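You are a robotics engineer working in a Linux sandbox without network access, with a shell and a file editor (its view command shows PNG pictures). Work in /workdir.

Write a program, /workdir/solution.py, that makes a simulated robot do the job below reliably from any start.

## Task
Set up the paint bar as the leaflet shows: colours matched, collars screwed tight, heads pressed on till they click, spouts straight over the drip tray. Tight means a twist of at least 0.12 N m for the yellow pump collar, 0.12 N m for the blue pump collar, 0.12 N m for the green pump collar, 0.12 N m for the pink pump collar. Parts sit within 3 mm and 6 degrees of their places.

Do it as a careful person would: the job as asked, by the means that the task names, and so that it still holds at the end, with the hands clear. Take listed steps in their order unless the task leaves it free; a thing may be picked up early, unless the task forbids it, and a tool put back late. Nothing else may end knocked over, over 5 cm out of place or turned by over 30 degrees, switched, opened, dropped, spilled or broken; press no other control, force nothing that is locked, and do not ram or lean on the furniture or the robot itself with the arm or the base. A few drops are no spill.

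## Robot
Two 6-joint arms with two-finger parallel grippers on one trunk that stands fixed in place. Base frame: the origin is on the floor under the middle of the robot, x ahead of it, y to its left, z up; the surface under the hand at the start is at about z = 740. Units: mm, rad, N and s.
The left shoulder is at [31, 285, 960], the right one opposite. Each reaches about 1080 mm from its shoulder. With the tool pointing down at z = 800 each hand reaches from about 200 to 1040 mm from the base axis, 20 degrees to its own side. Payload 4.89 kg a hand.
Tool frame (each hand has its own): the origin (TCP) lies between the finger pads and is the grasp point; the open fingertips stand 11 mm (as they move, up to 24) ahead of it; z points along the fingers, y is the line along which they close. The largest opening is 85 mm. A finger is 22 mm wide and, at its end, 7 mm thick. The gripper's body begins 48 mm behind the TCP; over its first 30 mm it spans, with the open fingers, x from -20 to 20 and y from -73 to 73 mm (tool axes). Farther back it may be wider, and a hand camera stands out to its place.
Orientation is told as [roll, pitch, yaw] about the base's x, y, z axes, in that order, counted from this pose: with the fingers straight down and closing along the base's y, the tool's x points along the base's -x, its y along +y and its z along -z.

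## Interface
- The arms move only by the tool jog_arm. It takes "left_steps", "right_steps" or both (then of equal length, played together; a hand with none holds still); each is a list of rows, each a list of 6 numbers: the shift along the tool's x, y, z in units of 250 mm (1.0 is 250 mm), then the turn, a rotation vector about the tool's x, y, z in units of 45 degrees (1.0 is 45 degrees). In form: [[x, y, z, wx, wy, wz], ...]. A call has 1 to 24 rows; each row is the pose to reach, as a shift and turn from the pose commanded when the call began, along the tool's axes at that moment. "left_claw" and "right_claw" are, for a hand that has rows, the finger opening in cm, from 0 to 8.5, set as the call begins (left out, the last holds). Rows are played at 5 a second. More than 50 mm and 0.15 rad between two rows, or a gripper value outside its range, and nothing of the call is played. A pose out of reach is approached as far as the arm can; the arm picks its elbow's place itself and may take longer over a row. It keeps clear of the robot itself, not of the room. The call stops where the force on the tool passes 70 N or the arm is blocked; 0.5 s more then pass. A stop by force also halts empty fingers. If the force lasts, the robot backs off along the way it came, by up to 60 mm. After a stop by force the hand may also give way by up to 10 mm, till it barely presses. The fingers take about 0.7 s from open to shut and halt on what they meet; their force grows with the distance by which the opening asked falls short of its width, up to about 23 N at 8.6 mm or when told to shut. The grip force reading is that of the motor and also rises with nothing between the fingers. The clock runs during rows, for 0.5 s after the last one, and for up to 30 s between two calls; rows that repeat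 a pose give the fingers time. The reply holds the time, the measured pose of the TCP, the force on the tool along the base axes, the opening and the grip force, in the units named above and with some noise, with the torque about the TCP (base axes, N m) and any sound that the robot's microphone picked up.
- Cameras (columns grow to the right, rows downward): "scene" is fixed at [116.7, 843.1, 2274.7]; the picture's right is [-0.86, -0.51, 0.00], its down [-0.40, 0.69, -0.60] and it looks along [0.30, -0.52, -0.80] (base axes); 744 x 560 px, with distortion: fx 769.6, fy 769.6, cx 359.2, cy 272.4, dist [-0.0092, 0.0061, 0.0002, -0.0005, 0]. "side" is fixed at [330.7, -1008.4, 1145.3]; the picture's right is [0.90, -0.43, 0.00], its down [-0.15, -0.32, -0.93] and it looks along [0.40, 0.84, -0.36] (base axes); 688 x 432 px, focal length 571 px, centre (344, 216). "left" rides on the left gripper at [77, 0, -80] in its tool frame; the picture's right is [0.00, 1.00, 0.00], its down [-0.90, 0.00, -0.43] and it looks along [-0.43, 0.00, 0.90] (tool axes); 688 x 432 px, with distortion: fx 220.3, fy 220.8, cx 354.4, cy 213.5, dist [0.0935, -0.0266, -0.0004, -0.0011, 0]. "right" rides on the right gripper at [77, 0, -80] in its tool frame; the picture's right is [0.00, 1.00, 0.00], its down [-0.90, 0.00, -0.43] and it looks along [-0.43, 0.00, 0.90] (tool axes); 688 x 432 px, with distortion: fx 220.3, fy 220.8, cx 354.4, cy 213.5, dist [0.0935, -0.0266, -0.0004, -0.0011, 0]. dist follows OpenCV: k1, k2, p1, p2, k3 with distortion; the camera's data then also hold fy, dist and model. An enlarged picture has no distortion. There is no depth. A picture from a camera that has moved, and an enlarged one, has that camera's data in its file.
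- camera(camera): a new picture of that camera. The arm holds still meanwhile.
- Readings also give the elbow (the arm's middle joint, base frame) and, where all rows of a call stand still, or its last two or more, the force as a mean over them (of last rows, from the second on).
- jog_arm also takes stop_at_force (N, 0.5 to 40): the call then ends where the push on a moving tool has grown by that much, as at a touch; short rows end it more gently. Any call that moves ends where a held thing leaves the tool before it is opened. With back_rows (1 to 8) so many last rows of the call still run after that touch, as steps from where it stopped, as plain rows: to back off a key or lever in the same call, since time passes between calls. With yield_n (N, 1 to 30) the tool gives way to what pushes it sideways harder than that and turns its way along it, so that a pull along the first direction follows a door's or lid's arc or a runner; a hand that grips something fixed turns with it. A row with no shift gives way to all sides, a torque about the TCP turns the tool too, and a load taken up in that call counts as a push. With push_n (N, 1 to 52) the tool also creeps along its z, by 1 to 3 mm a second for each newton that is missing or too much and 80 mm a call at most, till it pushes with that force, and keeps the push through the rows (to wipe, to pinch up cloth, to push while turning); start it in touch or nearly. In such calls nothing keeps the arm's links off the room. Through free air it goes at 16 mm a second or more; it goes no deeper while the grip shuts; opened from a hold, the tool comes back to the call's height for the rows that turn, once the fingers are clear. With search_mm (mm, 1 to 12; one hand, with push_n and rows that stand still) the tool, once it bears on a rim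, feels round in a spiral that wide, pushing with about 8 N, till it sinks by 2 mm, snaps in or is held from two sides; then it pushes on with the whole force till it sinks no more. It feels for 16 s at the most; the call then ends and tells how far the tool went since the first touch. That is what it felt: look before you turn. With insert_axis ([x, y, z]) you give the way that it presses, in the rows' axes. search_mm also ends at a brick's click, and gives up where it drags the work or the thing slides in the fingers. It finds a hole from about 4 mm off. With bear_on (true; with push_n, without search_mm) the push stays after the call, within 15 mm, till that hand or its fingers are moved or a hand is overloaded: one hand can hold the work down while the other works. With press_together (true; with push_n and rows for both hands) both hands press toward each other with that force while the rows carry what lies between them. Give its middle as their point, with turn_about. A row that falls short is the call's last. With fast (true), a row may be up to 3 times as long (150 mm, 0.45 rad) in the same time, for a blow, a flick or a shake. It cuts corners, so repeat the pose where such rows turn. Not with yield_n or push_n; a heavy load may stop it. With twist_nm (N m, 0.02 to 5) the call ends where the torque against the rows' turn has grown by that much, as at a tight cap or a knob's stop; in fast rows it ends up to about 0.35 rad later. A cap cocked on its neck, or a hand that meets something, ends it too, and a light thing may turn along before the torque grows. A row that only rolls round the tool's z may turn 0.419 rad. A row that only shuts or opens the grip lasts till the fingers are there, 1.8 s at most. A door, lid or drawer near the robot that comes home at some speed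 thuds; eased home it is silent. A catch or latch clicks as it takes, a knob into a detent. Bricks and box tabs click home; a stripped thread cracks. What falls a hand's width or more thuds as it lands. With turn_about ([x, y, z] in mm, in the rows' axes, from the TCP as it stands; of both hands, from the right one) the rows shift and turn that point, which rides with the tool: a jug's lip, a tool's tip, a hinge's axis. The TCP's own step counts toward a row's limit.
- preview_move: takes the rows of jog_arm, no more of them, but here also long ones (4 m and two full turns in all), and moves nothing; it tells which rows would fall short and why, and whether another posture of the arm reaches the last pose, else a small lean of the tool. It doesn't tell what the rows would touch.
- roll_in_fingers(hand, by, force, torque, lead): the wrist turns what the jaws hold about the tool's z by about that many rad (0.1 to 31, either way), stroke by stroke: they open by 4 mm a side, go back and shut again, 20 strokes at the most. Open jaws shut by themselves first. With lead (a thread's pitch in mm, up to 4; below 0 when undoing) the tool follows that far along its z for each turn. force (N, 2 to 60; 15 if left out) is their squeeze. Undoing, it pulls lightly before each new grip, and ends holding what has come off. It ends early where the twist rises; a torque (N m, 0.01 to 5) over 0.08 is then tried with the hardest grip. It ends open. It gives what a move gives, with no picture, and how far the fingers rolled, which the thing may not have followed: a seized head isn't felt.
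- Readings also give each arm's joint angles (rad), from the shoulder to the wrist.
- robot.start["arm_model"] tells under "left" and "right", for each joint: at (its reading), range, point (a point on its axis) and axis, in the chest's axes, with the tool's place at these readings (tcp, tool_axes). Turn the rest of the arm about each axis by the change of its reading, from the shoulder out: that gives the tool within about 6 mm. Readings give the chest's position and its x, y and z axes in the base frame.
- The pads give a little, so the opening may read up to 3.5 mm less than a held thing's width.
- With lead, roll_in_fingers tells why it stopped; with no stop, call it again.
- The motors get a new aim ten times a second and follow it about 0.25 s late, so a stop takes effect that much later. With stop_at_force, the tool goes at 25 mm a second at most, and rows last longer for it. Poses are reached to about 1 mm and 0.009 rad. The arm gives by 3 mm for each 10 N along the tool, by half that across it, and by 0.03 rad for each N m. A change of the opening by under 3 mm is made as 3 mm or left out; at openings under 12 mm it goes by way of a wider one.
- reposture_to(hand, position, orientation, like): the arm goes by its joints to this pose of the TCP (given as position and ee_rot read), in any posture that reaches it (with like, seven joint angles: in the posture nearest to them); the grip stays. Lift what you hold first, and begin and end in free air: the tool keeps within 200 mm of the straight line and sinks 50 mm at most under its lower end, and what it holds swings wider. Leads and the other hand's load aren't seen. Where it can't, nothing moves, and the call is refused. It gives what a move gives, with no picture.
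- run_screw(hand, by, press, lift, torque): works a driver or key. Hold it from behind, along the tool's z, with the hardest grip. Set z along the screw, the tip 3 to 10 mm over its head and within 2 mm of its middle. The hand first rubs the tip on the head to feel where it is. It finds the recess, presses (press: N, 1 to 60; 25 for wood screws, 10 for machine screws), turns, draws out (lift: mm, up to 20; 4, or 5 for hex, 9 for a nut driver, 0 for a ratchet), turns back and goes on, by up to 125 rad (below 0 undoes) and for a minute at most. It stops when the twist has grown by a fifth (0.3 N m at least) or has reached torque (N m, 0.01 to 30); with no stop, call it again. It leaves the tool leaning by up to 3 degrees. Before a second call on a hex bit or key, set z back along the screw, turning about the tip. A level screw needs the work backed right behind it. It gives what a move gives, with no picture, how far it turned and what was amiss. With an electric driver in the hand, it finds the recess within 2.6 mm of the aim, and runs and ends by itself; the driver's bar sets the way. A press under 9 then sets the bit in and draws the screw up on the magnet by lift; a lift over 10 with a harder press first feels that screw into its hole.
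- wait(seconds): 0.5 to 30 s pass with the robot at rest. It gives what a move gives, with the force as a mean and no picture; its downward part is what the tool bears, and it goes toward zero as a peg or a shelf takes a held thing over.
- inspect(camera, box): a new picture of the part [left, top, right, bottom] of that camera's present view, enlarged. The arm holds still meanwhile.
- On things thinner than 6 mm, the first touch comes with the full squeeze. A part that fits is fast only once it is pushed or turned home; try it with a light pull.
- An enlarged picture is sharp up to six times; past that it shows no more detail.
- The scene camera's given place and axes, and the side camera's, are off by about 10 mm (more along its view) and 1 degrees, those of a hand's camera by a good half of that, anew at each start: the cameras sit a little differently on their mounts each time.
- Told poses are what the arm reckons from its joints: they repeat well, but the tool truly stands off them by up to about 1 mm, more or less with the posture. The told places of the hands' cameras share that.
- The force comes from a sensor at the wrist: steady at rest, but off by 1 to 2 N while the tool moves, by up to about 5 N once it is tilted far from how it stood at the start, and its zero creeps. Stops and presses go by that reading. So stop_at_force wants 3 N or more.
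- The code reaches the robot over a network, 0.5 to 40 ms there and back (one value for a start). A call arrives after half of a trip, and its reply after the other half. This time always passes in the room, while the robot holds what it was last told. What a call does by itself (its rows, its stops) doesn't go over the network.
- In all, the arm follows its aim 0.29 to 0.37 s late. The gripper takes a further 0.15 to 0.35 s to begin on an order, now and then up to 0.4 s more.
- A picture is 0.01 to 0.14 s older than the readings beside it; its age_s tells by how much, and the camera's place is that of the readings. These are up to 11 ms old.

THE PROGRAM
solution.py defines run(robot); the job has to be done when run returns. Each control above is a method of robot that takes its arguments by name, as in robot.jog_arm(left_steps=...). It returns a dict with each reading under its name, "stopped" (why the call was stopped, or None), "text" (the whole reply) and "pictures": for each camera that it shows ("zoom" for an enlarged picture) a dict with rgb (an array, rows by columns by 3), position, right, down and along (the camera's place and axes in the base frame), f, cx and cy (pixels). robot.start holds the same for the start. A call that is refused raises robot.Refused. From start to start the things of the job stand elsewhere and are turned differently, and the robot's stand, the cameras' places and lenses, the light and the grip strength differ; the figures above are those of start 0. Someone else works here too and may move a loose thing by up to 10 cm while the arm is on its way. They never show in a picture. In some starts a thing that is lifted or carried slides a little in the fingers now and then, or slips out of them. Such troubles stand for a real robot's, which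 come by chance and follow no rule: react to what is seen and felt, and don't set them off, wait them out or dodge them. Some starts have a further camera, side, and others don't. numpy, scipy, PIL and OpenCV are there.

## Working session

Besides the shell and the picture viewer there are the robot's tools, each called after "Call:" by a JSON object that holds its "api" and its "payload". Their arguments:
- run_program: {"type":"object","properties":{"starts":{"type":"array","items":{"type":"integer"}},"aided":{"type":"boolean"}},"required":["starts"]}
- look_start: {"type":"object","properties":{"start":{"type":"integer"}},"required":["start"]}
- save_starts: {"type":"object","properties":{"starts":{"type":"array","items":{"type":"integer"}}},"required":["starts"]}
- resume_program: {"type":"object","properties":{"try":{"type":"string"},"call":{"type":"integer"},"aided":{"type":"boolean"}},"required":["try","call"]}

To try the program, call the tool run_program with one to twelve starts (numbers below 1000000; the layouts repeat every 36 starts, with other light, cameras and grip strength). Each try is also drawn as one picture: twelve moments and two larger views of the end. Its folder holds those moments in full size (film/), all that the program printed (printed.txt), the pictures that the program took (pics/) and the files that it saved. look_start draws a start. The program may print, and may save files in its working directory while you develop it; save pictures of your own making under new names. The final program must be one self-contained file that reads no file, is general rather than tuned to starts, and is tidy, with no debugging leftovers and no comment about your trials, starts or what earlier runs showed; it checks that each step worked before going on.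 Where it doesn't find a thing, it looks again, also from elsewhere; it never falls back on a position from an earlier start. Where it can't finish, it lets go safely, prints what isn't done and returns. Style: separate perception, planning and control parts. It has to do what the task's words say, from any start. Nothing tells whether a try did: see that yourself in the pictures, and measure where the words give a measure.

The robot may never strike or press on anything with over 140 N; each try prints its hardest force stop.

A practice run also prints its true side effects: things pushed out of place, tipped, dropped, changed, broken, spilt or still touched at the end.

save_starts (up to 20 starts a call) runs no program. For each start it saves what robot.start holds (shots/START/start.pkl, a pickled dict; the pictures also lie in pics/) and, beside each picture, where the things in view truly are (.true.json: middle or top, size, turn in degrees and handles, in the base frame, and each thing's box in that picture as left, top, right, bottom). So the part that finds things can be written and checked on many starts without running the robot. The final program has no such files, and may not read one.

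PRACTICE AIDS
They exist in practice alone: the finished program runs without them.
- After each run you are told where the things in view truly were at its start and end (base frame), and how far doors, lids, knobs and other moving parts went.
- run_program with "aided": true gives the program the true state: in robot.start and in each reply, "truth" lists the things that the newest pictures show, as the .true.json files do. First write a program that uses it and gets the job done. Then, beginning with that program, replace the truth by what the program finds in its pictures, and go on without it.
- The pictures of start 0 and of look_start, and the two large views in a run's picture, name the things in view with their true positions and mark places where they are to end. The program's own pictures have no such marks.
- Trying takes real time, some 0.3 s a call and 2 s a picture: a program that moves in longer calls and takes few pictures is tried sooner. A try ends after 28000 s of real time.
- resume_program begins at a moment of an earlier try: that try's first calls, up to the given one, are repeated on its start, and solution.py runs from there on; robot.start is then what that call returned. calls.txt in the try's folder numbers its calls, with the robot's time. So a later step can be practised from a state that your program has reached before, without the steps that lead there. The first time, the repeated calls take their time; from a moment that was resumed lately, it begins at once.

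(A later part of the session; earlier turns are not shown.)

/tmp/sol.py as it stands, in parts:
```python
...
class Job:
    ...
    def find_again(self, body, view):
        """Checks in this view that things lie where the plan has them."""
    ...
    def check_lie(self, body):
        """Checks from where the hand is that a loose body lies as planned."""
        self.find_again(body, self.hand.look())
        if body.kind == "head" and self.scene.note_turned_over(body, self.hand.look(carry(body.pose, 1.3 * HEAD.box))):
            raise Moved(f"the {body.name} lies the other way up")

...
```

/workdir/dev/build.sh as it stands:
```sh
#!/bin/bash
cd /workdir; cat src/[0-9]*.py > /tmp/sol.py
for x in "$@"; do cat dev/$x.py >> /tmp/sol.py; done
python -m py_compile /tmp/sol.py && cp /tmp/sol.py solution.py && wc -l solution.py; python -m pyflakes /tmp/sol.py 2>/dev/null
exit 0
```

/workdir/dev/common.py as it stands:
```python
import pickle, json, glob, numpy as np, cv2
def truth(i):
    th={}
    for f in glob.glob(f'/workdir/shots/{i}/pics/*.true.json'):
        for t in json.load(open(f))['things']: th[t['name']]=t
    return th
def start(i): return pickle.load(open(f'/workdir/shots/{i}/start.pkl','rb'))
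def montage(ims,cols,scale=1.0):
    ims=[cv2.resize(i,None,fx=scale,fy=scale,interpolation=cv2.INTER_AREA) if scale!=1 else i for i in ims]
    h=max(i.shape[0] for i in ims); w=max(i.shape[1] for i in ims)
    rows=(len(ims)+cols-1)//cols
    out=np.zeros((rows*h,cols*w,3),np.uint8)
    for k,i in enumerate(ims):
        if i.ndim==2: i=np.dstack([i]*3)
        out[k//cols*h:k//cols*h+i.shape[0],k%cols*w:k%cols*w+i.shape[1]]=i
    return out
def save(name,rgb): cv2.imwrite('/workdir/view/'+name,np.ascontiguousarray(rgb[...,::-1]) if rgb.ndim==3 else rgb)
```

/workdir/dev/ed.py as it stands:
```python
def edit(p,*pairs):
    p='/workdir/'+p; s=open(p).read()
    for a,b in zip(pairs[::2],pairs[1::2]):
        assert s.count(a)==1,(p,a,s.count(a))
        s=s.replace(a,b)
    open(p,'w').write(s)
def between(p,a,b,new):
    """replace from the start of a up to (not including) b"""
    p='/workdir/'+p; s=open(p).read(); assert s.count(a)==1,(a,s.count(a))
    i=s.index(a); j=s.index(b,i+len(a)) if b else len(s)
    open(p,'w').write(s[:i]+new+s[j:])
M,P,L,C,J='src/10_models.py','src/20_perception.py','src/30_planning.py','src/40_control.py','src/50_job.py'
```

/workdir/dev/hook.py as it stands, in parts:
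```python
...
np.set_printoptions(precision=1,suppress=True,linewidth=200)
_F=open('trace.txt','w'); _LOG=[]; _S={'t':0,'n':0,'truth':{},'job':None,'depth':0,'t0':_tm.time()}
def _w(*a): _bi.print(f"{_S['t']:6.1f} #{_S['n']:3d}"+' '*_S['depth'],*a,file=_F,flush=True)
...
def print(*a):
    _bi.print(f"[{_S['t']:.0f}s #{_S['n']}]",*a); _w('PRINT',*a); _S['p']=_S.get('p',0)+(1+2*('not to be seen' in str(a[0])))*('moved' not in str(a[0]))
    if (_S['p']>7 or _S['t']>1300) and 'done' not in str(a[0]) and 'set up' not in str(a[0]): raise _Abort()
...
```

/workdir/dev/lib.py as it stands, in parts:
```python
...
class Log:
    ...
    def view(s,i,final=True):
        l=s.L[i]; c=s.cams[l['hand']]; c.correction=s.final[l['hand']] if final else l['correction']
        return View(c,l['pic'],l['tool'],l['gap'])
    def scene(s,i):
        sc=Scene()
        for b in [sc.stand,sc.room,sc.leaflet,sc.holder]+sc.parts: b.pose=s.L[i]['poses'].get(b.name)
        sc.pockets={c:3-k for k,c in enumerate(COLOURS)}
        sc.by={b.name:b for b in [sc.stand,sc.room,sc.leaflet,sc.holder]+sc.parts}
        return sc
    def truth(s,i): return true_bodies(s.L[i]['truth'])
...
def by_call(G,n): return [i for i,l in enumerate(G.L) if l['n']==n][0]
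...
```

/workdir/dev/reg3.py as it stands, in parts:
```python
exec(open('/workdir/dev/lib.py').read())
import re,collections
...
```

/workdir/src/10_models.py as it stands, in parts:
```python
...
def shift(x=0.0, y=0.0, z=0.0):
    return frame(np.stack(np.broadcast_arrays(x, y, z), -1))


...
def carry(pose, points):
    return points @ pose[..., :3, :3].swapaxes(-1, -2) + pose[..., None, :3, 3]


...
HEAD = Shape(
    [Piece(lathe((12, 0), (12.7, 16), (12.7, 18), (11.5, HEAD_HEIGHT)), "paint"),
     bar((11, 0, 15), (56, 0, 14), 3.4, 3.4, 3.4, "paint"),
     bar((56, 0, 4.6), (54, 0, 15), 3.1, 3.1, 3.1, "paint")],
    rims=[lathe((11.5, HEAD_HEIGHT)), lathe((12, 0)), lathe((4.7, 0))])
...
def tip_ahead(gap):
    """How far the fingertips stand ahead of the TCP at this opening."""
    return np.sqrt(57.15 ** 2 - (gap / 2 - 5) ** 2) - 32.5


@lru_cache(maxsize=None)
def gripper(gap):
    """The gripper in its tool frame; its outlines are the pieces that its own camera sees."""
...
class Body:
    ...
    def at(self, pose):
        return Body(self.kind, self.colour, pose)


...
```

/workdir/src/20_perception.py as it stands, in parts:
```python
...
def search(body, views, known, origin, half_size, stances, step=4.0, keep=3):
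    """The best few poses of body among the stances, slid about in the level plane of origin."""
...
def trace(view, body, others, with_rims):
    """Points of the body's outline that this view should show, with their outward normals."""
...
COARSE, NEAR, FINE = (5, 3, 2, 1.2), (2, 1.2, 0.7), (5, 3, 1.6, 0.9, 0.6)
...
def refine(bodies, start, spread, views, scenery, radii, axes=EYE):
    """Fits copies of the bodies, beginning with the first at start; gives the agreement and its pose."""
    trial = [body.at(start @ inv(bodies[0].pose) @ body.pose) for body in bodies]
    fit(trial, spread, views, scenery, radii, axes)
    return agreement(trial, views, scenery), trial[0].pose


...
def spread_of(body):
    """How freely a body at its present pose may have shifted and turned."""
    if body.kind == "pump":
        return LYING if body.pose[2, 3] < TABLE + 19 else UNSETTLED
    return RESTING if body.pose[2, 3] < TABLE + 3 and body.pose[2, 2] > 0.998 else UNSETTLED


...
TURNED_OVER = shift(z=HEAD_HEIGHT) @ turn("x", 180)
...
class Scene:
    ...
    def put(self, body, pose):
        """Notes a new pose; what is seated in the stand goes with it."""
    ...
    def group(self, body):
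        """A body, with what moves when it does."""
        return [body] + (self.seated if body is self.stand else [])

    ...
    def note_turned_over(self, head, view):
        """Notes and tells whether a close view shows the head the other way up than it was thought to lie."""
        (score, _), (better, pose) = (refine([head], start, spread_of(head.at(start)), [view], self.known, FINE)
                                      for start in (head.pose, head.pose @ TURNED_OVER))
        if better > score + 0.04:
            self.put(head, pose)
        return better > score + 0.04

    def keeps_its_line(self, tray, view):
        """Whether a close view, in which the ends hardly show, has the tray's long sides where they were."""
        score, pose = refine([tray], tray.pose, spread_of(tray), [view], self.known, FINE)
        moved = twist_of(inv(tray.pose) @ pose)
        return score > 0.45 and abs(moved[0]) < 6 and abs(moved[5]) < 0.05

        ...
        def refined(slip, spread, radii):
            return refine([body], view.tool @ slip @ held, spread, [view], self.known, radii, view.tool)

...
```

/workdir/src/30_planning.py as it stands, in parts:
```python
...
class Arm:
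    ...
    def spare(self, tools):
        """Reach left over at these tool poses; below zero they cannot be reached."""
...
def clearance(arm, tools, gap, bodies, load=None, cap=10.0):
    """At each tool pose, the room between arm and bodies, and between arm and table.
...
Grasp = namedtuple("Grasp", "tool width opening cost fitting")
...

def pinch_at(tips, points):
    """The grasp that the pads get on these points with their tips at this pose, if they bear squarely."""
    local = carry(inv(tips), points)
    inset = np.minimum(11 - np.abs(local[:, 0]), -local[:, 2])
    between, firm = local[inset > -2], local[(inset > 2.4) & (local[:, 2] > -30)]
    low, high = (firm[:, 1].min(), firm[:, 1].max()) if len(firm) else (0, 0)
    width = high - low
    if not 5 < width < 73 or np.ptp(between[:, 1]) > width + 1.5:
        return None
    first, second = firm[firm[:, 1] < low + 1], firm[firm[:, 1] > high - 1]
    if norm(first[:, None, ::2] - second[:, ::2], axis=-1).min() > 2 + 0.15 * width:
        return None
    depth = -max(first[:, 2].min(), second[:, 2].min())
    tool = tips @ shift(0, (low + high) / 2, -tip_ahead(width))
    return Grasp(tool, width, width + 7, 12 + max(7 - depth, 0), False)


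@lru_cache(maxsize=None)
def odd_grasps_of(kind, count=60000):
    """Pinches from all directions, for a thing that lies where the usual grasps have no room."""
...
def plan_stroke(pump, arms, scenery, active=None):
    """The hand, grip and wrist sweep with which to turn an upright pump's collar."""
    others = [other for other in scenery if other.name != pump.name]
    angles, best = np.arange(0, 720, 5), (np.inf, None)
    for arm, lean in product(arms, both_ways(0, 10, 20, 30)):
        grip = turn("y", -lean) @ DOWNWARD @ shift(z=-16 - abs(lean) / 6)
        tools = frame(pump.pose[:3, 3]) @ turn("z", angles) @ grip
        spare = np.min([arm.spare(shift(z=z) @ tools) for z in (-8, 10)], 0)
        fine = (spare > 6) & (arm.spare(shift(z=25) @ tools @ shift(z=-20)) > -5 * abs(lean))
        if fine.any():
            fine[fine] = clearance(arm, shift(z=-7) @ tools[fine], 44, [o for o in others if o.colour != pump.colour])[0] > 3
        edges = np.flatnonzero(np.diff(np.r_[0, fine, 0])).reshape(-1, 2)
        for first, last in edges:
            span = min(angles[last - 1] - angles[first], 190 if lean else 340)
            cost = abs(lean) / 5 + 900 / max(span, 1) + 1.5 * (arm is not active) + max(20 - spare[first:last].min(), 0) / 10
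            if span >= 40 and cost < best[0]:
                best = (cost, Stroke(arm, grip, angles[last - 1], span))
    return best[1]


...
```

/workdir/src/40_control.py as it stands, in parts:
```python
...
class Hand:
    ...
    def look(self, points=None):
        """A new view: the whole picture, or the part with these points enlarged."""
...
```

View /workdir/view/a1.png

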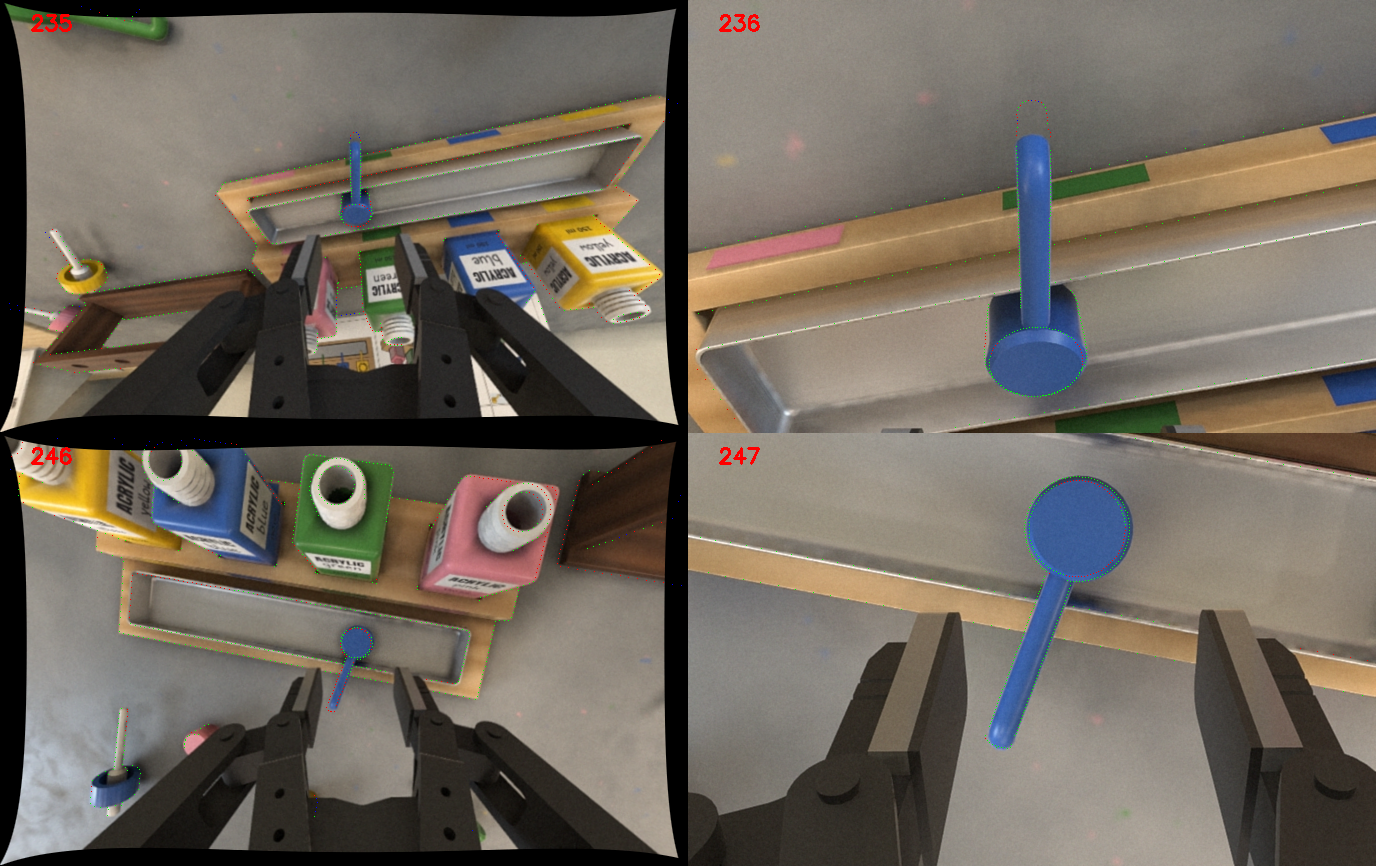

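```bash
cd /workdir && cat > /tmp/e.py <<'E'
exec(open('dev/ed.py').read())
between(P,'''        (score, _), (better, pose) = (refine([head]''','''    def keeps_its_line''','''        def refined(start):
            return refine([head], start, spread_of(head.at(start)), [view], self.known, FINE)

        score, pose = refined(head.pose @ TURNED_OVER)
        turned = score > max(refined(head.pose)[0], refined(pose @ TURNED_OVER)[0]) + 0.04
        if turned:
            self.put(head, pose)
        return turned

''')
between(L,'def pinch_at(tips, points):','@lru_cache(maxsize=None)\ndef odd_grasps_of','''def pinch_at(tips, points):
    """The grasp that the pads get on these points with their tips at this pose, if they bear squarely."""
    x, y, z = carry(inv(tips), points).T
    inset = np.minimum(11 - np.abs(x), -z)
    firm = (inset > 2.4) & (z > -30)
    low, high = (y[firm].min(), y[firm].max()) if firm.any() else (0, 0)
    width = high - low
    if not 5 < width < 73 or np.ptp(y[inset > -2]) > width + 1.5:
        return None
    on_pad, first, second = np.c_[x, z], firm & (y < low + 1), firm & (y > high - 1)
    if norm(on_pad[first][:, None] - on_pad[second], axis=-1).min() > 2 + 0.15 * width:
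        return None
    bearing = min(inset[first].max(), inset[second].max(), 7)
    lever = norm(on_pad[first | second].mean(0) - on_pad.mean(0))
    tool = tips @ shift(0, (low + high) / 2, -tip_ahead(width))
    return Grasp(tool, width, width + 7, 18 - bearing + lever / 10, False)


''')
E
python /tmp/e.py; dev/build.sh; awk 'length>118{print FILENAME":"FNR": "length}' src/*.py
cat > /tmp/t3.py <<'E'
exec(open('/workdir/dev/lib.py').read())
import re
# turned-over test on all logged close views of heads
tot=bad=0
for f in sorted(glob.glob('/workdir/runs/02[5-9]*/trace.txt')+glob.glob('/workdir/runs/03*/trace.txt')):
    run=f.split('/')[3]; L=[l for l in open(f) if 'sideup' in l]
    if not L or not os.path.exists(f.replace('trace.txt','log.pkl')): continue
    G=Log(run)
    for l in L:
        n=int(l[8:12].strip('# ')); name=re.search(r'sideup (\w+ head)',l).group(1); est=float(re.search(r'est tilt (\d+)',l).group(1)); m=re.search(r'tilt (\d+)\s*$',l)
        if not m: continue
        i=by_call(G,n); sc=G.scene(i); h=sc.by[name]; tr=float(m.group(1)); wrong=abs(est-tr)>100
        if 60<tr<120: 
            T=G.truth(i)[name]; 
        r=sc.note_turned_over(h,G.view(i)); tot+=1
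        if r or wrong: print(run,n,name,'est',est,'true',tr,'flag',r)
print(tot)
E
python /tmp/t3.py
```

```text
2313 solution.py
src/30_planning.py:543: 125
src/30_planning.py:547: 125
src/50_job.py:173: 119
032_start1037 477 yellow head est 0.0 true 180.0 flag True
033_start204 247 blue head est 7.0 true 10.0 flag True
306
```

```bash
cd /workdir && cat > /tmp/e.py <<'E'
exec(open('dev/ed.py').read())
edit(L,'''    others = [other for other in scenery if other.name != pump.name]
    angles, best = np.arange(0, 720, 5), (np.inf, None)''','''    others = [other for other in scenery if other.colour != pump.colour]
    angles, best = np.arange(0, 720, 5), (np.inf, None)''',
'''            fine[fine] = clearance(arm, shift(z=-7) @ tools[fine], 44, [o for o in others if o.colour != pump.colour])[0] > 3
''','''            fine[fine] = clearance(arm, shift(z=-7) @ tools[fine], 44, others)[0] > 3
''','''            cost = abs(lean) / 5 + 900 / max(span, 1) + 1.5 * (arm is not active) + max(20 - spare[first:last].min(), 0) / 10
''','''            cost = abs(lean) / 5 + 900 / max(span, 1) + 1.5 * (arm is not active)
            cost += max(20 - spare[first:last].min(), 0) / 10
''')
edit(J,'''        self.find_again(body, self.hand.look())
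        if body.kind == "head" and self.scene.note_turned_over(body, self.hand.look(carry(body.pose, 1.3 * HEAD.box))):
''','''        scene, hand = self.scene, self.hand
        self.find_again(body, hand.look())
        if body.kind == "head" and scene.note_turned_over(body, hand.look(carry(body.pose, 1.3 * HEAD.box))):
''')
E
python /tmp/e.py; dev/build.sh hook; (python dev/pl2.py $(seq 0 17) > /tmp/1.txt & python dev/pl2.py $(seq 18 35) > /tmp/2.txt; wait); cat /tmp/1.txt /tmp/2.txt | cut -c1-260
```

```text
2399 solution.py
0 10s relay yellow pump r w33/50 2>0 c0; relay blue pump r w33/50 17>15 c2
1 12s relay yellow pump r w33/50 2>0 c2; relay blue pump r w6/20 2>0 c5; relay pink pump r w6/20 0>0 c4
2 7s relay pink pump r w33/50 2>0 c0; relay yellow pump r w9/23 15>0 c3
3 5s yellow pump r w33/50 35>55 c13; relay pink pump r w33/50 0>0 c0
4 28s relay green head l w24/42 45>45 c5 t0; relay green pump r w33/50 13>15 c1; relay blue pump r w6/20 0>0 c5; relay yellow pump r w20/32 15>0 c8; pink head r w24/42 15>15 c13
5 32s relay pink pump r w33/50 2>0 c0; relay blue pump r w33/50 17>15 c0; relay green pump r w34/41 18>5 c19; !no free way for the right hand; relay green pump r w33/50 2>0 c0
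6 24s relay pink pump r w33/50 2>0 c2; relay blue pump r w33/50 15>0 c1; relay yellow pump r w33/50 17>15 c2; relay green pump r w20/32 15>0 c4
7 11s relay blue pump r w33/50 2>0 c0; relay green pump r w6/20 15>0 c4
8 25s relay yellow head r w24/42 30>30 c5 t0; relay yellow pump r w9/23 15>0 c5; relay green pump r w6/20 2>0 c5; relay pink pump r w20/32 0>0 c6
9 14s yellow pump r w33/41 43>45 c11; relay blue pump l w33/50 2>0 c0; relay pink pump l w6/20 0>0 c4
10 17s relay yellow pump r w33/41 17>15 c3; relay blue pump l w33/50 2>0 c4; relay pink pump r w6/20 15>0 c6
11 19s pink pump r w33/41 43>45 c16; relay blue pump r w33/50 2>0 c0; relay yellow pump r w33/50 2>0 c0; relay green pump r w6/20 15>0 c4
12 9s relay blue pump r w33/50 32>30 c3; relay yellow pump l w6/20 2>0 c4
13 18s relay green pump r w33/50 2>0 c2; relay yellow pump r w6/20 2>0 c4; relay blue pump r w20/32 2>0 c4
14 23s relay blue pump l w20/32 30>0 c6; relay pink pump r w20/32 15>0 c9; relay green pump r w6/13 33>22 c31
15 9s relay green pump r w33/50 2>0 c0; relay blue pump r w33/50 13>15 c1
16 13s pink pump r w33/41 33>55 c15; relay yellow pump r w6/20 3>0 c4; relay green pump r w6/20 20>15 c4
17 7s relay pink pump r w33/50 2>0 c0
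18 35s relay pink pump l w33/50 15>15 c0; relay green pump r w33/50 2>0 c2; relay yellow pump r w33/50 17>15 c0; relay blue pump r w20/32 15>0 c7
19 19s relay green pump r w6/20 15>0 c6; relay blue pump r w20/32 30>0 c5; relay yellow head r w24/42 0>0 c3 t0
20 11s relay blue pump l w6/20 13>15 c6; relay blue head r w71/82 0>0 c7 t0; relay green head r w71/82 32>32 c10 t0
21 8s relay pink pump r w33/50 0>0 c3; relay green pump r w9/23 15>0 c4; yellow head r w24/33 15>15 c12; relay green head r w71/82 22>22 c7 t0
22 15s relay yellow pump r w33/50 17>15 c2; relay pink pump r w33/50 13>15 c3; relay blue pump r w6/20 23>15 c7
23 20s relay yellow pump l w33/50 17>15 c0; relay pink pump r w33/50 2>0 c2; relay green pump r w9/23 15>0 c3
24 12s relay green pump r w33/50 2>0 c2; relay pink pump r w33/50 17>15 c1; relay yellow pump r w33/50 15>0 c4
25 10s yellow pump r w33/41 33>55 c14; relay pink pump l w33/50 0>0 c0; relay blue pump r w6/20 20>15 c7
26 13s pink pump r w33/50 33>55 c13; relay yellow pump r w33/50 0>0 c0; relay blue pump r w6/20 2>0 c4
27 13s relay blue pump r w33/50 2>0 c0; relay pink pump r w6/20 0>0 c7
28 10s green pump r w33/41 43>45 c11; yellow pump r w33/41 33>55 c12; relay pink pump r w9/23 0>0 c3; relay blue pump r w9/23 2>0 c3
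29 14s relay blue pump r w33/50 13>15 c2; relay pink bottle l w24/42 52>52 c11; relay pink pump r w33/50 2>0 c0; relay yellow pump r w20/32 15>0 c4
30 14s relay pink pump r w33/50 2>0 c0; relay blue pump r w6/20 2>0 c4
31 16s stroke green 175/10; stroke yellow 175/10; stroke blue 135/20; relay pink pump r w33/50 17>15 c0; relay pink head r w25/32 23>23 c16 t0
32 27s relay pink pump l w33/50 15>15 c0; relay green pump r w33/50 2>0 c2; relay blue pump r w33/50 2>0 c0; relay yellow pump r w20/32 2>0 c6
33 13s relay blue pump l w6/20 32>30 c8; relay blue bottle l w46/66 48>48 c9; stroke green 175/10; stroke blue 135/20; relay yellow pump r w6/20 2>0 c4; stroke yellow 175/10; relay pink pump r w6/20 23>15 c6
34 11s relay blue pump r w33/50 2>0 c0; relay yellow pump r w33/50 13>15 c0
35 6s relay yellow pump r w33/50 2>0 c0
```

```bash
cd /workdir; ls; wc -l src/*; cat dev/build.sh; ls runs | tail -20
```

```text
dev
pics
runs
shots
solution.py
src
start0
view
   263 src/10_models.py
   695 src/20_perception.py
   595 src/30_planning.py
   116 src/40_control.py
   646 src/50_job.py
  2315 total
#!/bin/bash
cd /workdir; cat src/[0-9]*.py > /tmp/sol.py
for x in "$@"; do cat dev/$x.py >> /tmp/sol.py; done
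python -m py_compile /tmp/sol.py && cp /tmp/sol.py solution.py && wc -l solution.py; python -m pyflakes /tmp/sol.py 2>/dev/null
exit 0
031_start1000
031_start1003
031_start1006
031_start1007
031_start1022
031_start1028
031_start1029
031_start1037
031_start1039
031_start1041
031_start1075
031_start1077
032_start1003
032_start1037
032_start1039
032_start1041
033_start200
033_start201
033_start203
033_start204
```

```bash
cd /workdir; cat src/50_job.py
```

```text
# ======================================================================================
# The job
# ======================================================================================

# Heights above its place at which a part first meets what takes it, at which the hand may let it
# go, and at which the hand looks at both; and the force with which it is pushed home.
Fitting = namedtuple("Fitting", "meeting entered overview push")
FITTINGS = {"bottle": Fitting(36 - POCKET_FLOOR, 4.0, 70, 9),
            "pump": Fitting(179 - COLLAR_SEAT, 26.0, 104, 9),
            "tray": Fitting(16 - RECESS_FLOOR, 1.9, 38, 9),
            "head": Fitting(STEM_TOP - HEAD_SEAT, 3.0, 36, 13.5)}
TIGHT, TIGHTENING = 0.15, 0.2
HARD_PUSH = 24.0
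PATIENCE = 7.0

# What the working hand holds: the body, the grasp, and the body's pose in the tool frame.
Load = namedtuple("Load", "body grasp held")


class Moved(Trouble):
    """Things are not where the plan had them; the hand is empty and clear."""


class Lost(Trouble):
    """A thing is nowhere to be seen."""


class Job:
    def __init__(self, robot):
        self.hands = [Hand(robot, name) for name in ("left", "right")]
        self.arms = [hand.arm for hand in self.hands]
        self.scene = Scene()
        self.hand = None
        self.load = None
        self.missing = set()
        self.fastened = set()
        self.straightened = set()
        self.effort = dict.fromkeys(self.scene.parts + [self.scene.holder], 0.0)
        self.holder_home = None

    # ---- getting about -----------------------------------------------------------------

    @property
    def active(self):
        return self.hand and self.hand.arm

    def use(self, arm):
        """Makes this arm the working one, with the other parked."""
        if self.active not in (None, arm):
            self.park()
        self.hand = self.hands[self.arms.index(arm)]
        return self.hand

    def park(self):
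        if self.hand:
            self.travel(parking(self.hand.arm), 85)
        self.hand = None

    def travel(self, tool, gap=None):
        """Takes the working hand, with what it holds, over the things to a tool pose."""
        hand, body = self.hand, self.load and self.load.body
        cargo = body and carry(self.load.held, body.shape.skin)
        if body and body.kind == "bottle":
            cargo = np.r_[cargo, cargo - 25 * tool[2, :3]]
        route = plan_route(hand.arm, hand.aim, tool, max(gap or 0, hand.gap), self.scene.others(body), cargo)
        if not hand.play(route, gap):
            raise Trouble(f"the {hand.name} hand was stopped on its way: {hand.reply['stopped']}")
        if body:
            body.pose = hand.tool @ self.load.held

    def back_off(self, distance=STANDOFF):
        """Draws the open hand away from what it stands at."""
        hand, shares = self.hand, np.linspace(0.1, 1, 5)[:, None]
        back = -hand.aim[:3, 2]
        inward = unit(np.r_[hand.arm.base[:2] - hand.aim[:2, 3], 0])
        ways = [frame(shares * distance * way) @ hand.aim
                for way in (back, unit(back + UP), UP, unit(back + 0.3 * inward))]
        rooms = [clearance(hand.arm, way, hand.gap, self.scene.known, cap=4)[0].min()
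                 + min(hand.arm.spare(way).min(), 0) for way in ways]
        hand.go(hand.arm.within_reach(ways[int(np.argmax(np.round(rooms)))][-1], -2))

    # ---- finding things ----------------------------------------------------------------

    def open_poses(self, arm, tools):
        """Those of the tool poses that the arm reaches, well clear of everything."""
        return [tool for tool in tools if arm.spare(tool) > 0
                and np.min(clearance(arm, tool[None], 85, self.scene.known, cap=30)) > 20]

    def views_from(self, arm, tools, points=None):
        """Yields a view from each of these tool poses that the hand can get to."""
        self.use(arm)
        for tool in self.open_poses(arm, tools):
            self.travel(tool, 85)
            yield self.hand.look(points)

    def find_stand(self, views, least):
        """Adds views of the stand and learns both cameras' mountings on it; tells if the views agree."""
        scene = self.scene
        self.park()
        for hand in self.hands:
            hand.play(hand.arm.between(hand.aim, parking(hand.arm)))
            views.append(hand.look())
        more = self.views_from(self.arms[0], [tool_at((x, 0, TABLE + 360), 0, 12) for x in (500, 620, 400)])
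        while not (poses := search(scene.stand, views, [], *STAND_AREA, STANCES["stand"][0])):
            views.append(next(more, None))
            if views[-1] is None:
                return False
        scene.stand.pose, scene.room.pose = poses[0], frame(poses[0][:3, 3])
        for hand in reversed(self.hands):
            views += self.views_from(hand.arm, survey_poses(hand.arm, scene.stand))
            if calibrate(hand.camera, scene.stand, views) < least:
                return False
        return True

    def survey(self):
        """Finds the stand, and then everything else."""
        scene, views = self.scene, [hand.first_view() for hand in self.hands]
        if not self.find_stand(views, CALIBRATED):
            views = []
            if not self.find_stand(views, SURE["stand"]):
                raise Lost("the stand is not to be made out")
        scene.read_labels(views)
        for body in [scene.leaflet, scene.holder] + scene.parts:
            if not scene.locate(body, views) and body in scene.parts:
                self.missing.add(body)

    def look_for(self, body):
        """Looks for a body: first round where it was, then all over the table."""
        scene, views = self.scene, []
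        last = scene.holder.pose if body.pose is None else body.pose
        rounds = [(arm, survey_poses(arm, scene.stand) + [parking(arm)]) for arm in self.arms]
        if last is not None:
            arm = max(self.arms, key=lambda arm: arm.side * last[1, 3] + 150 * (arm is self.active))
            rounds = [(arm, poses_round(arm, last[:3, 3]))] + rounds[::arm.side]
        for arm, tools in rounds:
            for view in self.views_from(arm, tools):
                views.append(view)
                scene.follow_moves(view, body)
                if len(views) > 1 and scene.locate(body, views):
                    self.missing.discard(body)
                    if body in scene.parts:
                        scene.note_seating(body)
                    return
        raise Lost(f"the {body.name} is not to be seen")

    def look_over(self, tray):
        """A view that shows the whole tray from above."""
        views = self.views_from(self.active, overhead(self.active, tray), carry(tray.pose, 1.25 * TRAY.box))
        return next(views, None) or self.hand.look()

    def find_again(self, body, view):
        """Checks in this view that things lie where the plan has them."""
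        scene, planned = self.scene, body.pose
        if not scene.follow(body, view):
            self.missing.add(body)
            raise Moved(f"the {body.name} is gone")
        if scene.follow_moves(view, body) or mismatch(body, planned, body.pose) > 7:
            raise Moved(f"something has moved at the {body.name}")

    def check_stand(self, view):
        """Notes where the stand now is, with all that is seated in it."""
        if not (self.scene.confirm(self.scene.stand, view) or self.scene.follow(self.scene.stand, self.hand.look())):
            self.missing.add(self.scene.stand)
            raise Trouble("the stand is not where it was")

    # ---- picking up and putting down ---------------------------------------------------

    def check_lie(self, body):
        """Checks from where the hand is that a loose body lies as planned."""
        scene, hand = self.scene, self.hand
        self.find_again(body, hand.look())
        if body.kind == "head" and scene.note_turned_over(body, hand.look(carry(body.pose, 1.3 * HEAD.box))):
            raise Moved(f"the {body.name} lies the other way up")

    def approach(self, body, grasp):
        """Brings the open hand before a body, and makes sure that it lies as planned."""
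        scene, before = self.scene, grasp.tool @ BACKING[-1]
        screened = body not in scene.seated and scene.showing(body, body.pose @ before) < 0.5
        if body is scene.tray:
            self.find_again(body, self.look_over(body))
        elif screened:
            tools = self.open_poses(self.active, poses_round(self.active, body.pose[:3, 3], 170))
            self.travel(max(tools + [body.pose @ before], key=partial(scene.showing, body)), grasp.opening)
            self.check_lie(body)
        self.travel(body.pose @ before, grasp.opening)
        if body in scene.seated:
            self.check_stand(self.hand.look())
        elif body is scene.tray:
            view = self.hand.look()
            if not scene.keeps_its_line(body, view) or scene.follow_moves(view, body):
                raise Moved("something has moved at the tray")
        elif not screened:
            self.check_lie(body)

    def take(self, body, plan):
        """Shuts the fingers on a body."""
        grasp, hand = plan.grasp, self.use(plan.arm)
        body.tried_grasps.append(body.pose @ grasp.tool)
        self.approach(body, grasp)
        tool = body.pose @ grasp.tool
        if np.min(clearance(hand.arm, tool @ BACKING, grasp.opening, self.scene.others(body))) < -2.5:
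            raise Moved(f"there is less room at the {body.name} than it seemed")
        hand.go(tool @ shift(z=-40))
        if not hand.go(tool, 5, stop_at_force=6) and norm(hand.tool[:3, 3] - tool[:3, 3]) > 3:
            raise Trouble(f"the fingers met something at the {body.name}")
        hand.grip(0)
        hand.clicked = False
        if not hand.holds(grasp):
            raise Trouble(f"the fingers missed the {body.name}")
        along_pads = twist_of(inv(hand.tool) @ tool) * (1, 0, 1, 0, 1, 0)
        self.load = Load(body, grasp, frame(along_pads[:3], along_pads[3:]) @ inv(grasp.tool))

    def pick(self, body, plan):
        self.take(body, plan)
        self.fastened.discard(body)
        self.straightened.discard(body)
        if not self.hand.play(plan.exit @ self.hand.aim):
            raise Trouble(f"the {body.name} did not come along")
        body.pose = self.hand.tool @ self.load.held
        self.check_grip()

    def let_go(self):
        (body, grasp, held), self.load = self.load, None
        self.scene.put(body, self.hand.tool @ held)
        self.hand.grip(release_gap(grasp))
        self.back_off()

    def check_grip(self):
        if not self.hand.holds(self.load.grasp):
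            raise Trouble(f"the {self.load.body.name} has slipped out")

    def check_load(self, points):
        """Looks at the held body and these points, and notes how it sits in the fingers; gives the view.

        What is pinched at a thin part is mostly hidden by the fingers, and is taken to sit as it did."""
        body, grasp, held = self.load
        self.check_grip()
        view = self.hand.look(np.r_[carry(self.hand.tool @ held, body.shape.box), points])
        if grasp.width > 15:
            self.load = self.load._replace(held=self.scene.in_hand(body, view, held))
        body.pose = view.tool @ self.load.held
        return view

    def lay_down(self, pose):
        """Puts the held body down at this pose."""
        hand = self.hand
        self.travel(hand.arm.within_reach(shift(z=50) @ pose @ inv(self.load.held), 0))
        self.check_load(carry(pose, self.load.body.shape.box))
        tool = shift(z=20) @ pose @ inv(self.load.held)
        if crowding(hand.arm, tool[None], hand.gap, self.scene.others(self.load.body)) < np.inf:
            hand.go(tool)
        self.set_down()

    def relay(self, body, plan, brushed=()):
        """Carries a body to a spot where it is easier to take; the fingers may shift the brushed ones."""
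        self.missing.update(brushed)
        self.pick(body, plan)
        self.lay_down(plan.goal)
        if body.kind == "head":
            self.missing.add(body)

    def slide_holder(self, plan):
        self.pick(self.scene.holder, plan)
        self.set_down()
        self.scene.follow(self.scene.holder, self.hand.look())

    def free(self, part, plan):
        """Slides the holder aside for a part that cannot be taken as it lies."""
        if self.holder_home is None:
            self.holder_home = self.scene.holder.pose
        self.slide_holder(plan)
        self.missing.add(part)

    def return_holder(self):
        """Slides the holder back, if it was taken from its place."""
        scene, holder = self.scene, self.scene.holder
        while self.holder_home is not None and self.effort[holder] < PATIENCE:
            if holder in self.missing:
                self.attempt(holder, partial(self.look_for, holder))
            elif mismatch(holder, holder.pose, self.holder_home) < 12:
                self.holder_home = None
            elif plan := plan_slide(holder, self.holder_home, self.arms, scene.known):
                self.attempt(holder, partial(self.slide_holder, plan))
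            else:
                return

    # ---- clearing up after trouble -----------------------------------------------------

    def put_aside(self):
        """Lifts the held body clear and lays it on a free spot."""
        hand, (body, grasp, held) = self.hand, self.load
        rise = self.scene.nearest_place(body)[2, 3] + FITTINGS[body.kind].overview - (hand.tool @ held)[2, 3]
        if norm((hand.tool @ held - self.scene.nearest_place(body))[:2, 3]) < 30 and rise > 0:
            hand.go(hand.arm.within_reach(shift(z=rise) @ hand.aim, -2))
        self.lay_down(plan_laying(hand.arm, body, grasp, held, self.scene.known))

    def set_down(self):
        """Lowers the held body onto whatever is under it, and lets go."""
        hand = self.hand
        drop = carry(hand.aim @ self.load.held, self.load.body.shape.skin)[:, 2].min() - TABLE
        height = clearance(hand.arm, hand.aim[None], release_gap(self.load.grasp), [])[1][0]
        hand.lower(max(min(drop + 12, height - 0.5), 1), 3.5)
        self.let_go()

    def withdraw(self):
        """Opens the empty hand and draws it back; what has slipped out is taken to lie below."""
        gap = max(self.hand.gap + 12, 25)
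        if self.load:
            (body, grasp, held), self.load = self.load, None
            gap = max(gap, release_gap(grasp))
            pose = self.hand.tool @ held
            body.pose = shift(z=TABLE - carry(pose, body.shape.box)[:, 2].min()) @ pose
        self.hand.grip(gap)
        self.back_off()

    def recover(self, body):
        """After trouble: empties the hand safely and draws it back; the body has to be found anew."""
        self.missing.add(body)
        for step in (self.put_aside, self.set_down, self.withdraw) if self.hand else ():
            holding = self.load and self.hand.holds(self.load.grasp)
            try:
                if holding and (self.load.body is self.scene.holder or self.is_in(body)):
< truncated lines 325-357 >
...tray) @ shift(z=FITTINGS["tray"].meeting) @ inv(self.load.held))

    def shuffle(self, tray):
        """Slides the held tray about in its recess under a light push, till both ends are down."""
        hand, across = self.hand, self.scene.stand.pose[:2, :2]
        middle = self.scene.nearest_place(tray) @ inv(self.load.held)
        for offset in ((2.5, 0), (-2.5, 0), (0, 3), (0, -3), (1, 6), (-1, -6), (-1, 9), (1, -9)):
            if not self.is_in(tray):
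                step = across @ offset + (middle - hand.aim)[:2, 3]
                hand.go(shift(*step) @ hand.aim, 1.3, push_n=6, insert_axis=hand.downward)

    def line_up(self, part):
        """Looks at the held part and its place, and brings it straight down till they nearly meet."""
        scene, hand, (meeting, entered, overview, _) = self.scene, self.hand, FITTINGS[part.kind]
        half_x, half_y = {"bottle": (62, 62), "tray": (50, 170)}.get(part.kind, (32, 32))
        surroundings = block((-half_x, half_x), (-half_y, half_y), (-12, 28))
        for _ in range(3):
            view = self.check_load(carry(scene.nearest_place(part), surroundings))
            self.check_stand(view)
            if part.kind == "head":
                scene.confirm(scene.base_of(part), view, UNMOVED)
            tool = scene.nearest_place(part) @ inv(self.load.held)
            room = np.min(clearance(hand.arm, shift(z=[entered]) @ tool, hand.gap, scene.others(part)))
            if room < -3 or hand.arm.spare(shift(z=meeting) @ tool) < 0:
                raise Trouble(f"the {part.name} has turned too far in the fingers")
            level = shift(z=max(hand.aim[2, 3] - tool[2, 3], meeting + 8)) @ tool
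            if mismatch(part, part.pose, level @ self.load.held) < 20:
                break
            self.travel(shift(z=overview) @ tool)
        hand.go(level)
        if part.kind == "tray":
            self.gauge(part)
            tool = scene.nearest_place(part) @ inv(self.load.held)
        if not hand.go(shift(z=meeting + 3) @ tool, 5, stop_at_force=6) and self.height_of(part) > meeting + 6:
            raise Trouble(f"the {part.name} met something on its way down")

    def insert(self, part):
        """Lowers the held part into what takes it."""
        hand, (meeting, _, overview, push) = self.hand, FITTINGS[part.kind]
        for attempt in range(3):
            self.line_up(part)
            hand.lower(meeting + 7, 4.5, 3)
            if self.height_of(part) > meeting - 2 and (attempt or part.kind != "pump"):
                hand.feel_in(9, 6 if part.kind == "pump" else 3 + 1.5 * attempt)
            if part.kind == "tray":
                self.shuffle(part)
            elif self.height_of(part) <= meeting - 2 and (part.kind == "head" or not self.is_in(part)):
                hand.lower(self.height_of(part) + 0.7 * push, push, 27 / push)
                if part.kind == "head" and not hand.clicked:
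                    hand.send(np.zeros((8, 6)), push_n=HARD_PUSH, insert_axis=hand.downward)
            self.check_grip()
            if self.is_in(part):
                return
            hand.go(shift(z=overview - self.height_of(part)) @ hand.aim)
        raise Trouble(f"the {part.name} does not go in")

    def check_seat(self, part):
        """Looks whether a part that has been let go stands at its place."""
        scene, tray = self.scene, part.kind == "tray"
        view = self.look_over(part) if tray else self.hand.look()
        scene.confirm(scene.stand, view)
        if not (scene.confirm(part, view, PUT_LEVEL if tray else JUST_PUT) and scene.note_seating(part)):
            self.missing.add(part)
            raise Moved(f"the {part.name} is not seen at its place")

    def seat(self, part, plan):
        """Carries a part to its place and leaves it there."""
        self.pick(part, plan)
        self.travel(shift(z=self.target(part).rise) @ plan.goal @ plan.grasp.tool)
        self.insert(part)
        if part.kind == "head" and self.hand.clicked:
            self.fastened.add(part)
        self.let_go()
        self.check_seat(part)

    # ---- screwing and pressing ---------------------------------------------------------

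    def turn_collar(self, pump, gripping, degrees, torque, pushing):
        """One stroke: grips the collar, turns it and lets go; gives the highest torque that is certain."""
        hand, centre = self.hand, pump.pose[:3, 3]
        upright = gripping[2, 2] < -0.999
        if not hand.go(frame(centre) @ gripping, 5, stop_at_force=8):
            raise Trouble(f"the fingers met something at the {pump.name}")
        slack = hand.twist_about(centre)
        hand.grip(0)
        if not 28 < hand.gap < 37:
            raise Trouble(f"the fingers missed the {pump.name}")
        guards, step = {}, 2.5
        if pushing:
            guards, step = {"push_n": 4, "insert_axis": hand.downward}, 15 if upright else 8
            hand.send(np.zeros((3, 6)), **guards)
        axis = (hand.aim @ inv(gripping))[:3, 3]
        before = hand.twist_about(axis) - slack
        free = hand.sweep(axis, degrees, step, THREAD_LEAD, twist_nm=torque, **guards)
        if not free and "torque" not in hand.reply["stopped"]:
            raise Trouble(f"the hand was stopped at the {pump.name}: {hand.reply['stopped']}")
        loaded, moved = hand.twist_about(axis), twist_of(hand.tool @ inv(gripping))
        pump.pose = frame(np.r_[centre[:2], max(moved[2], self.scene.nearest_place(pump)[2, 3])])
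        hand.grip(43)
        twists = (loaded - slack, loaded - hand.twist_about(axis)) if free else (before - np.sign(degrees) * torque,)
        back = np.sign(degrees) * np.degrees(moved[5])
        hand.sweep(axis, -np.sign(degrees) * ((back + 10) % 360 - 10), 23 if upright else 8)
        return np.abs(twists).min()

    def screw(self, pump):
        """Runs a pump's collar down its bottle's thread and tightens it."""
        scene = self.scene
        stroke = plan_stroke(pump, self.arms, scene.known, self.active)
        if stroke is None:
            raise Trouble(f"no hand can turn the {pump.name}")
        hand, gripping = self.use(stroke.arm), turn("z", stroke.start) @ stroke.grip
        self.travel(hand.arm.within_reach(frame(pump.pose[:3, 3]) @ gripping @ shift(z=-45), 1), 48)
        self.check_stand(hand.look())
        pump.pose = frame(np.r_[scene.nearest_place(pump)[:2, 3], pump.pose[2, 3]])
        hand.go(hand.arm.within_reach(shift(z=22) @ pump.pose @ gripping, -2))
        for _ in range(int(1500 / stroke.span) + 3):
            if self.turn_collar(pump, gripping, 15 - stroke.span, 0.1, True) > 0.07 \
                    and self.turn_collar(pump, gripping, -30, TIGHTENING, False) > TIGHT:
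                break
        else:
            raise Trouble(f"the {pump.name} does not get tight")
        self.back_off()
        self.check_seat(pump)
        if scene.misplacement(pump)[1] > 3:
            raise Moved(f"the {pump.name} is stuck above its seat")
        pump.pose = scene.nearest_place(pump)
        self.fastened.add(pump)

    def press(self, head):
        """Presses a head home with the shut fingertips."""
        arm, tool = plan_press(head, self.arms, self.scene.known, self.active)
        hand = self.use(arm)
        self.travel(shift(z=25) @ tool, 0)
        hand.go(shift(z=6) @ tool)
        if not hand.lower(22, 4, 2):
            raise Trouble(f"the fingertips missed the {head.name}")
        hand.send(np.zeros((8, 6)), push_n=HARD_PUSH, insert_axis=hand.downward)
        self.fastened.add(head)
        self.straightened.discard(head)
        self.back_off(45)
        hand.grip(60)
        head.pose = shift(z=-self.scene.misplacement(head)[1] / 2) @ head.pose
        self.check_seat(head)

    def straighten(self, head):
        """Pinches a head's spout, which lines it up with the pads, and turns it straight over the tray."""
        scene, place = self.scene, self.scene.nearest_place(head)
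        head.pose = place @ frame(rotvec=UP * twist_of(inv(place) @ head.pose)[5])
        plan = plan_transfer(head, Target(place[None], 0, (), True), self.arms, scene.known, self.active,
                             SPOUT_PINCHES)
        if plan is None:
            raise Trouble(f"no hand can turn the {head.name}")
        self.take(head, plan)
        askew = np.degrees(twist_of(scene.nearest_place(head) @ inv(self.hand.tool @ self.load.held))[5])
        if abs(askew) > 0.7 and not self.hand.sweep(head.pose[:3, 3], askew, 6, twist_nm=0.3):
            raise Trouble(f"the {head.name} does not turn")
        self.let_go()
        self.straightened.add(head)
        self.check_seat(head)

    # ---- the order of the work ---------------------------------------------------------

    def finishing(self, part):
        """What a seated part still needs: a method that does it, or None."""
        if part.kind == "pump" and part not in self.fastened:
            return self.screw
        if part.kind == "head":
            if part not in self.fastened or self.scene.misplacement(part)[1] > 3.5:
                return self.press
            if part not in self.straightened:
                return self.straighten
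        return None

    def done(self, part):
        return part in self.scene.seated and part not in self.missing and not self.finishing(part)

    def next_step(self, parts):
        """The part that is easiest to go on with, and a function that does its next step."""
        scene = self.scene
        if scene.stand in self.missing:
            return parts[0], partial(self.look_for, scene.stand)
        for part in parts:
            if part in self.missing:
                return part, partial(self.look_for, part)
        for part in parts:
            if part in scene.seated:
                return part, partial(self.finishing(part), part)
        blockers = {part: in_the_way(part, self.target(part), scene.known) for part in parts}
        for planner, action in ((plan_transfer, self.seat), (plan_relay, self.relay)):
            plans = [(planner(part, self.target(part), self.arms, scene.known, self.active), part)
                     for part in parts if not blockers[part]]
            plans = [entry for entry in plans if entry[0]]
            if plans:
                plan, part = min(plans, key=lambda entry: entry[0].cost)
                return part, partial(action, part, plan)
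        return self.make_room(parts, sum(blockers.values(), []))

    def make_room(self, parts, blockers):
        """A step, and the body that it is for, after which one of these stuck parts may go on."""
        scene = self.scene
        loose = [other for other in scene.known if other in scene.parts and other not in scene.seated]
        crowds = {part: beside(part, loose) for part in parts}
        for other in blockers + sum(crowds.values(), []):
            if other in loose and self.effort[other] < PATIENCE:
                if other in self.missing:
                    return other, partial(self.look_for, other)
                if plan := plan_relay(other, None, self.arms, scene.known, self.active):
                    return other, partial(self.relay, other, plan)
        for part in parts:
            light = [other for other in crowds[part] if other.kind in ("pump", "head")]
            firm = [other for other in scene.known if other not in light]
            if light and (plan := plan_relay(part, None, self.arms, firm, self.active)):
                return part, partial(self.relay, part, plan, light)
        for part in parts if scene.holder.pose is not None else ():
            if plan := plan_freeing(part, scene.holder, self.arms, scene.known):
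                return part, partial(self.free, part, plan)
        return None, None

    def attempt(self, part, step):
        """Does one step for a part, and clears up if it fails."""
        self.effort[part] += 0.3
        try:
            step()
        except Trouble as trouble:
            print(trouble)
            if isinstance(trouble, Lost):
                self.effort[part] += 3
            elif isinstance(trouble, Moved):
                if part not in self.missing:
                    del part.tried_grasps[-1:]
            else:
                self.effort[part] += 0.7
                self.recover(part)

    def do_all(self, parts):
        """Works at these parts till each is done or has failed too often."""
        scene = self.scene
        while True:
            left = [part for part in parts if not self.done(part) and self.effort[part] < PATIENCE
                    and (scene.base_of(part) is scene.stand or self.done(scene.base_of(part)))]
            part, step = self.next_step(left) if left else (None, None)
            if part is None:
                return
            self.attempt(part, step)

    def bring_forward(self):
        """Fetches small parts from behind the stand that would be out of reach once it is full."""
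        scene, future = self.scene, self.scene.when_finished()
        for part in [*scene.pumps.values(), *scene.heads.values()]:
            if part in self.missing or part.pose[0, 3] < scene.stand.pose[0, 3]:
                continue
            later, now = (plan_relay(part, None, self.arms, bodies, self.active) for bodies in (future, scene.known))
            if now and (not later or later.cost > now.cost + 6):
                self.attempt(part, partial(self.relay, part, now))

    def inspect(self):
        """Looks the whole bar over, and notes heads that are no longer as they were left."""
        scene, arm = self.scene, self.active or self.arms[0]
        tools = poses_round(arm, carry(scene.stand.pose, UP * 130)[0])
        for view in self.views_from(arm, tools, carry(scene.stand.pose, STAND.box * (1, 1, 4))):
            self.check_stand(view)
            for head in scene.heads.values():
                if head in scene.seated and not scene.confirm(head, view, SWIVELLED):
                    self.missing.add(head)
                elif head in scene.seated and scene.misplacement(head)[3] > 5:
                    self.straightened.discard(head)
            return

    def run(self):
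        scene = self.scene
        self.survey()
        self.bring_forward()
        for _ in range(3):
            for parts in (scene.bottles.values(), scene.pumps.values(), [scene.tray], scene.heads.values()):
                self.do_all(list(parts))
            self.inspect()
            if all(map(self.done, scene.parts)):
                break


def run(robot):
    job = Job(robot)
    for step in (job.run, job.return_holder, job.park):
        try:
            step()
        except Trouble as trouble:
            print(trouble)
    undone = [part.name for part in job.scene.parts if not job.done(part)]
    undone += ["putting the holder back"] * (job.holder_home is not None)
    print("Not done: " + ", ".join(undone) if undone else "The paint bar is set up.")
```

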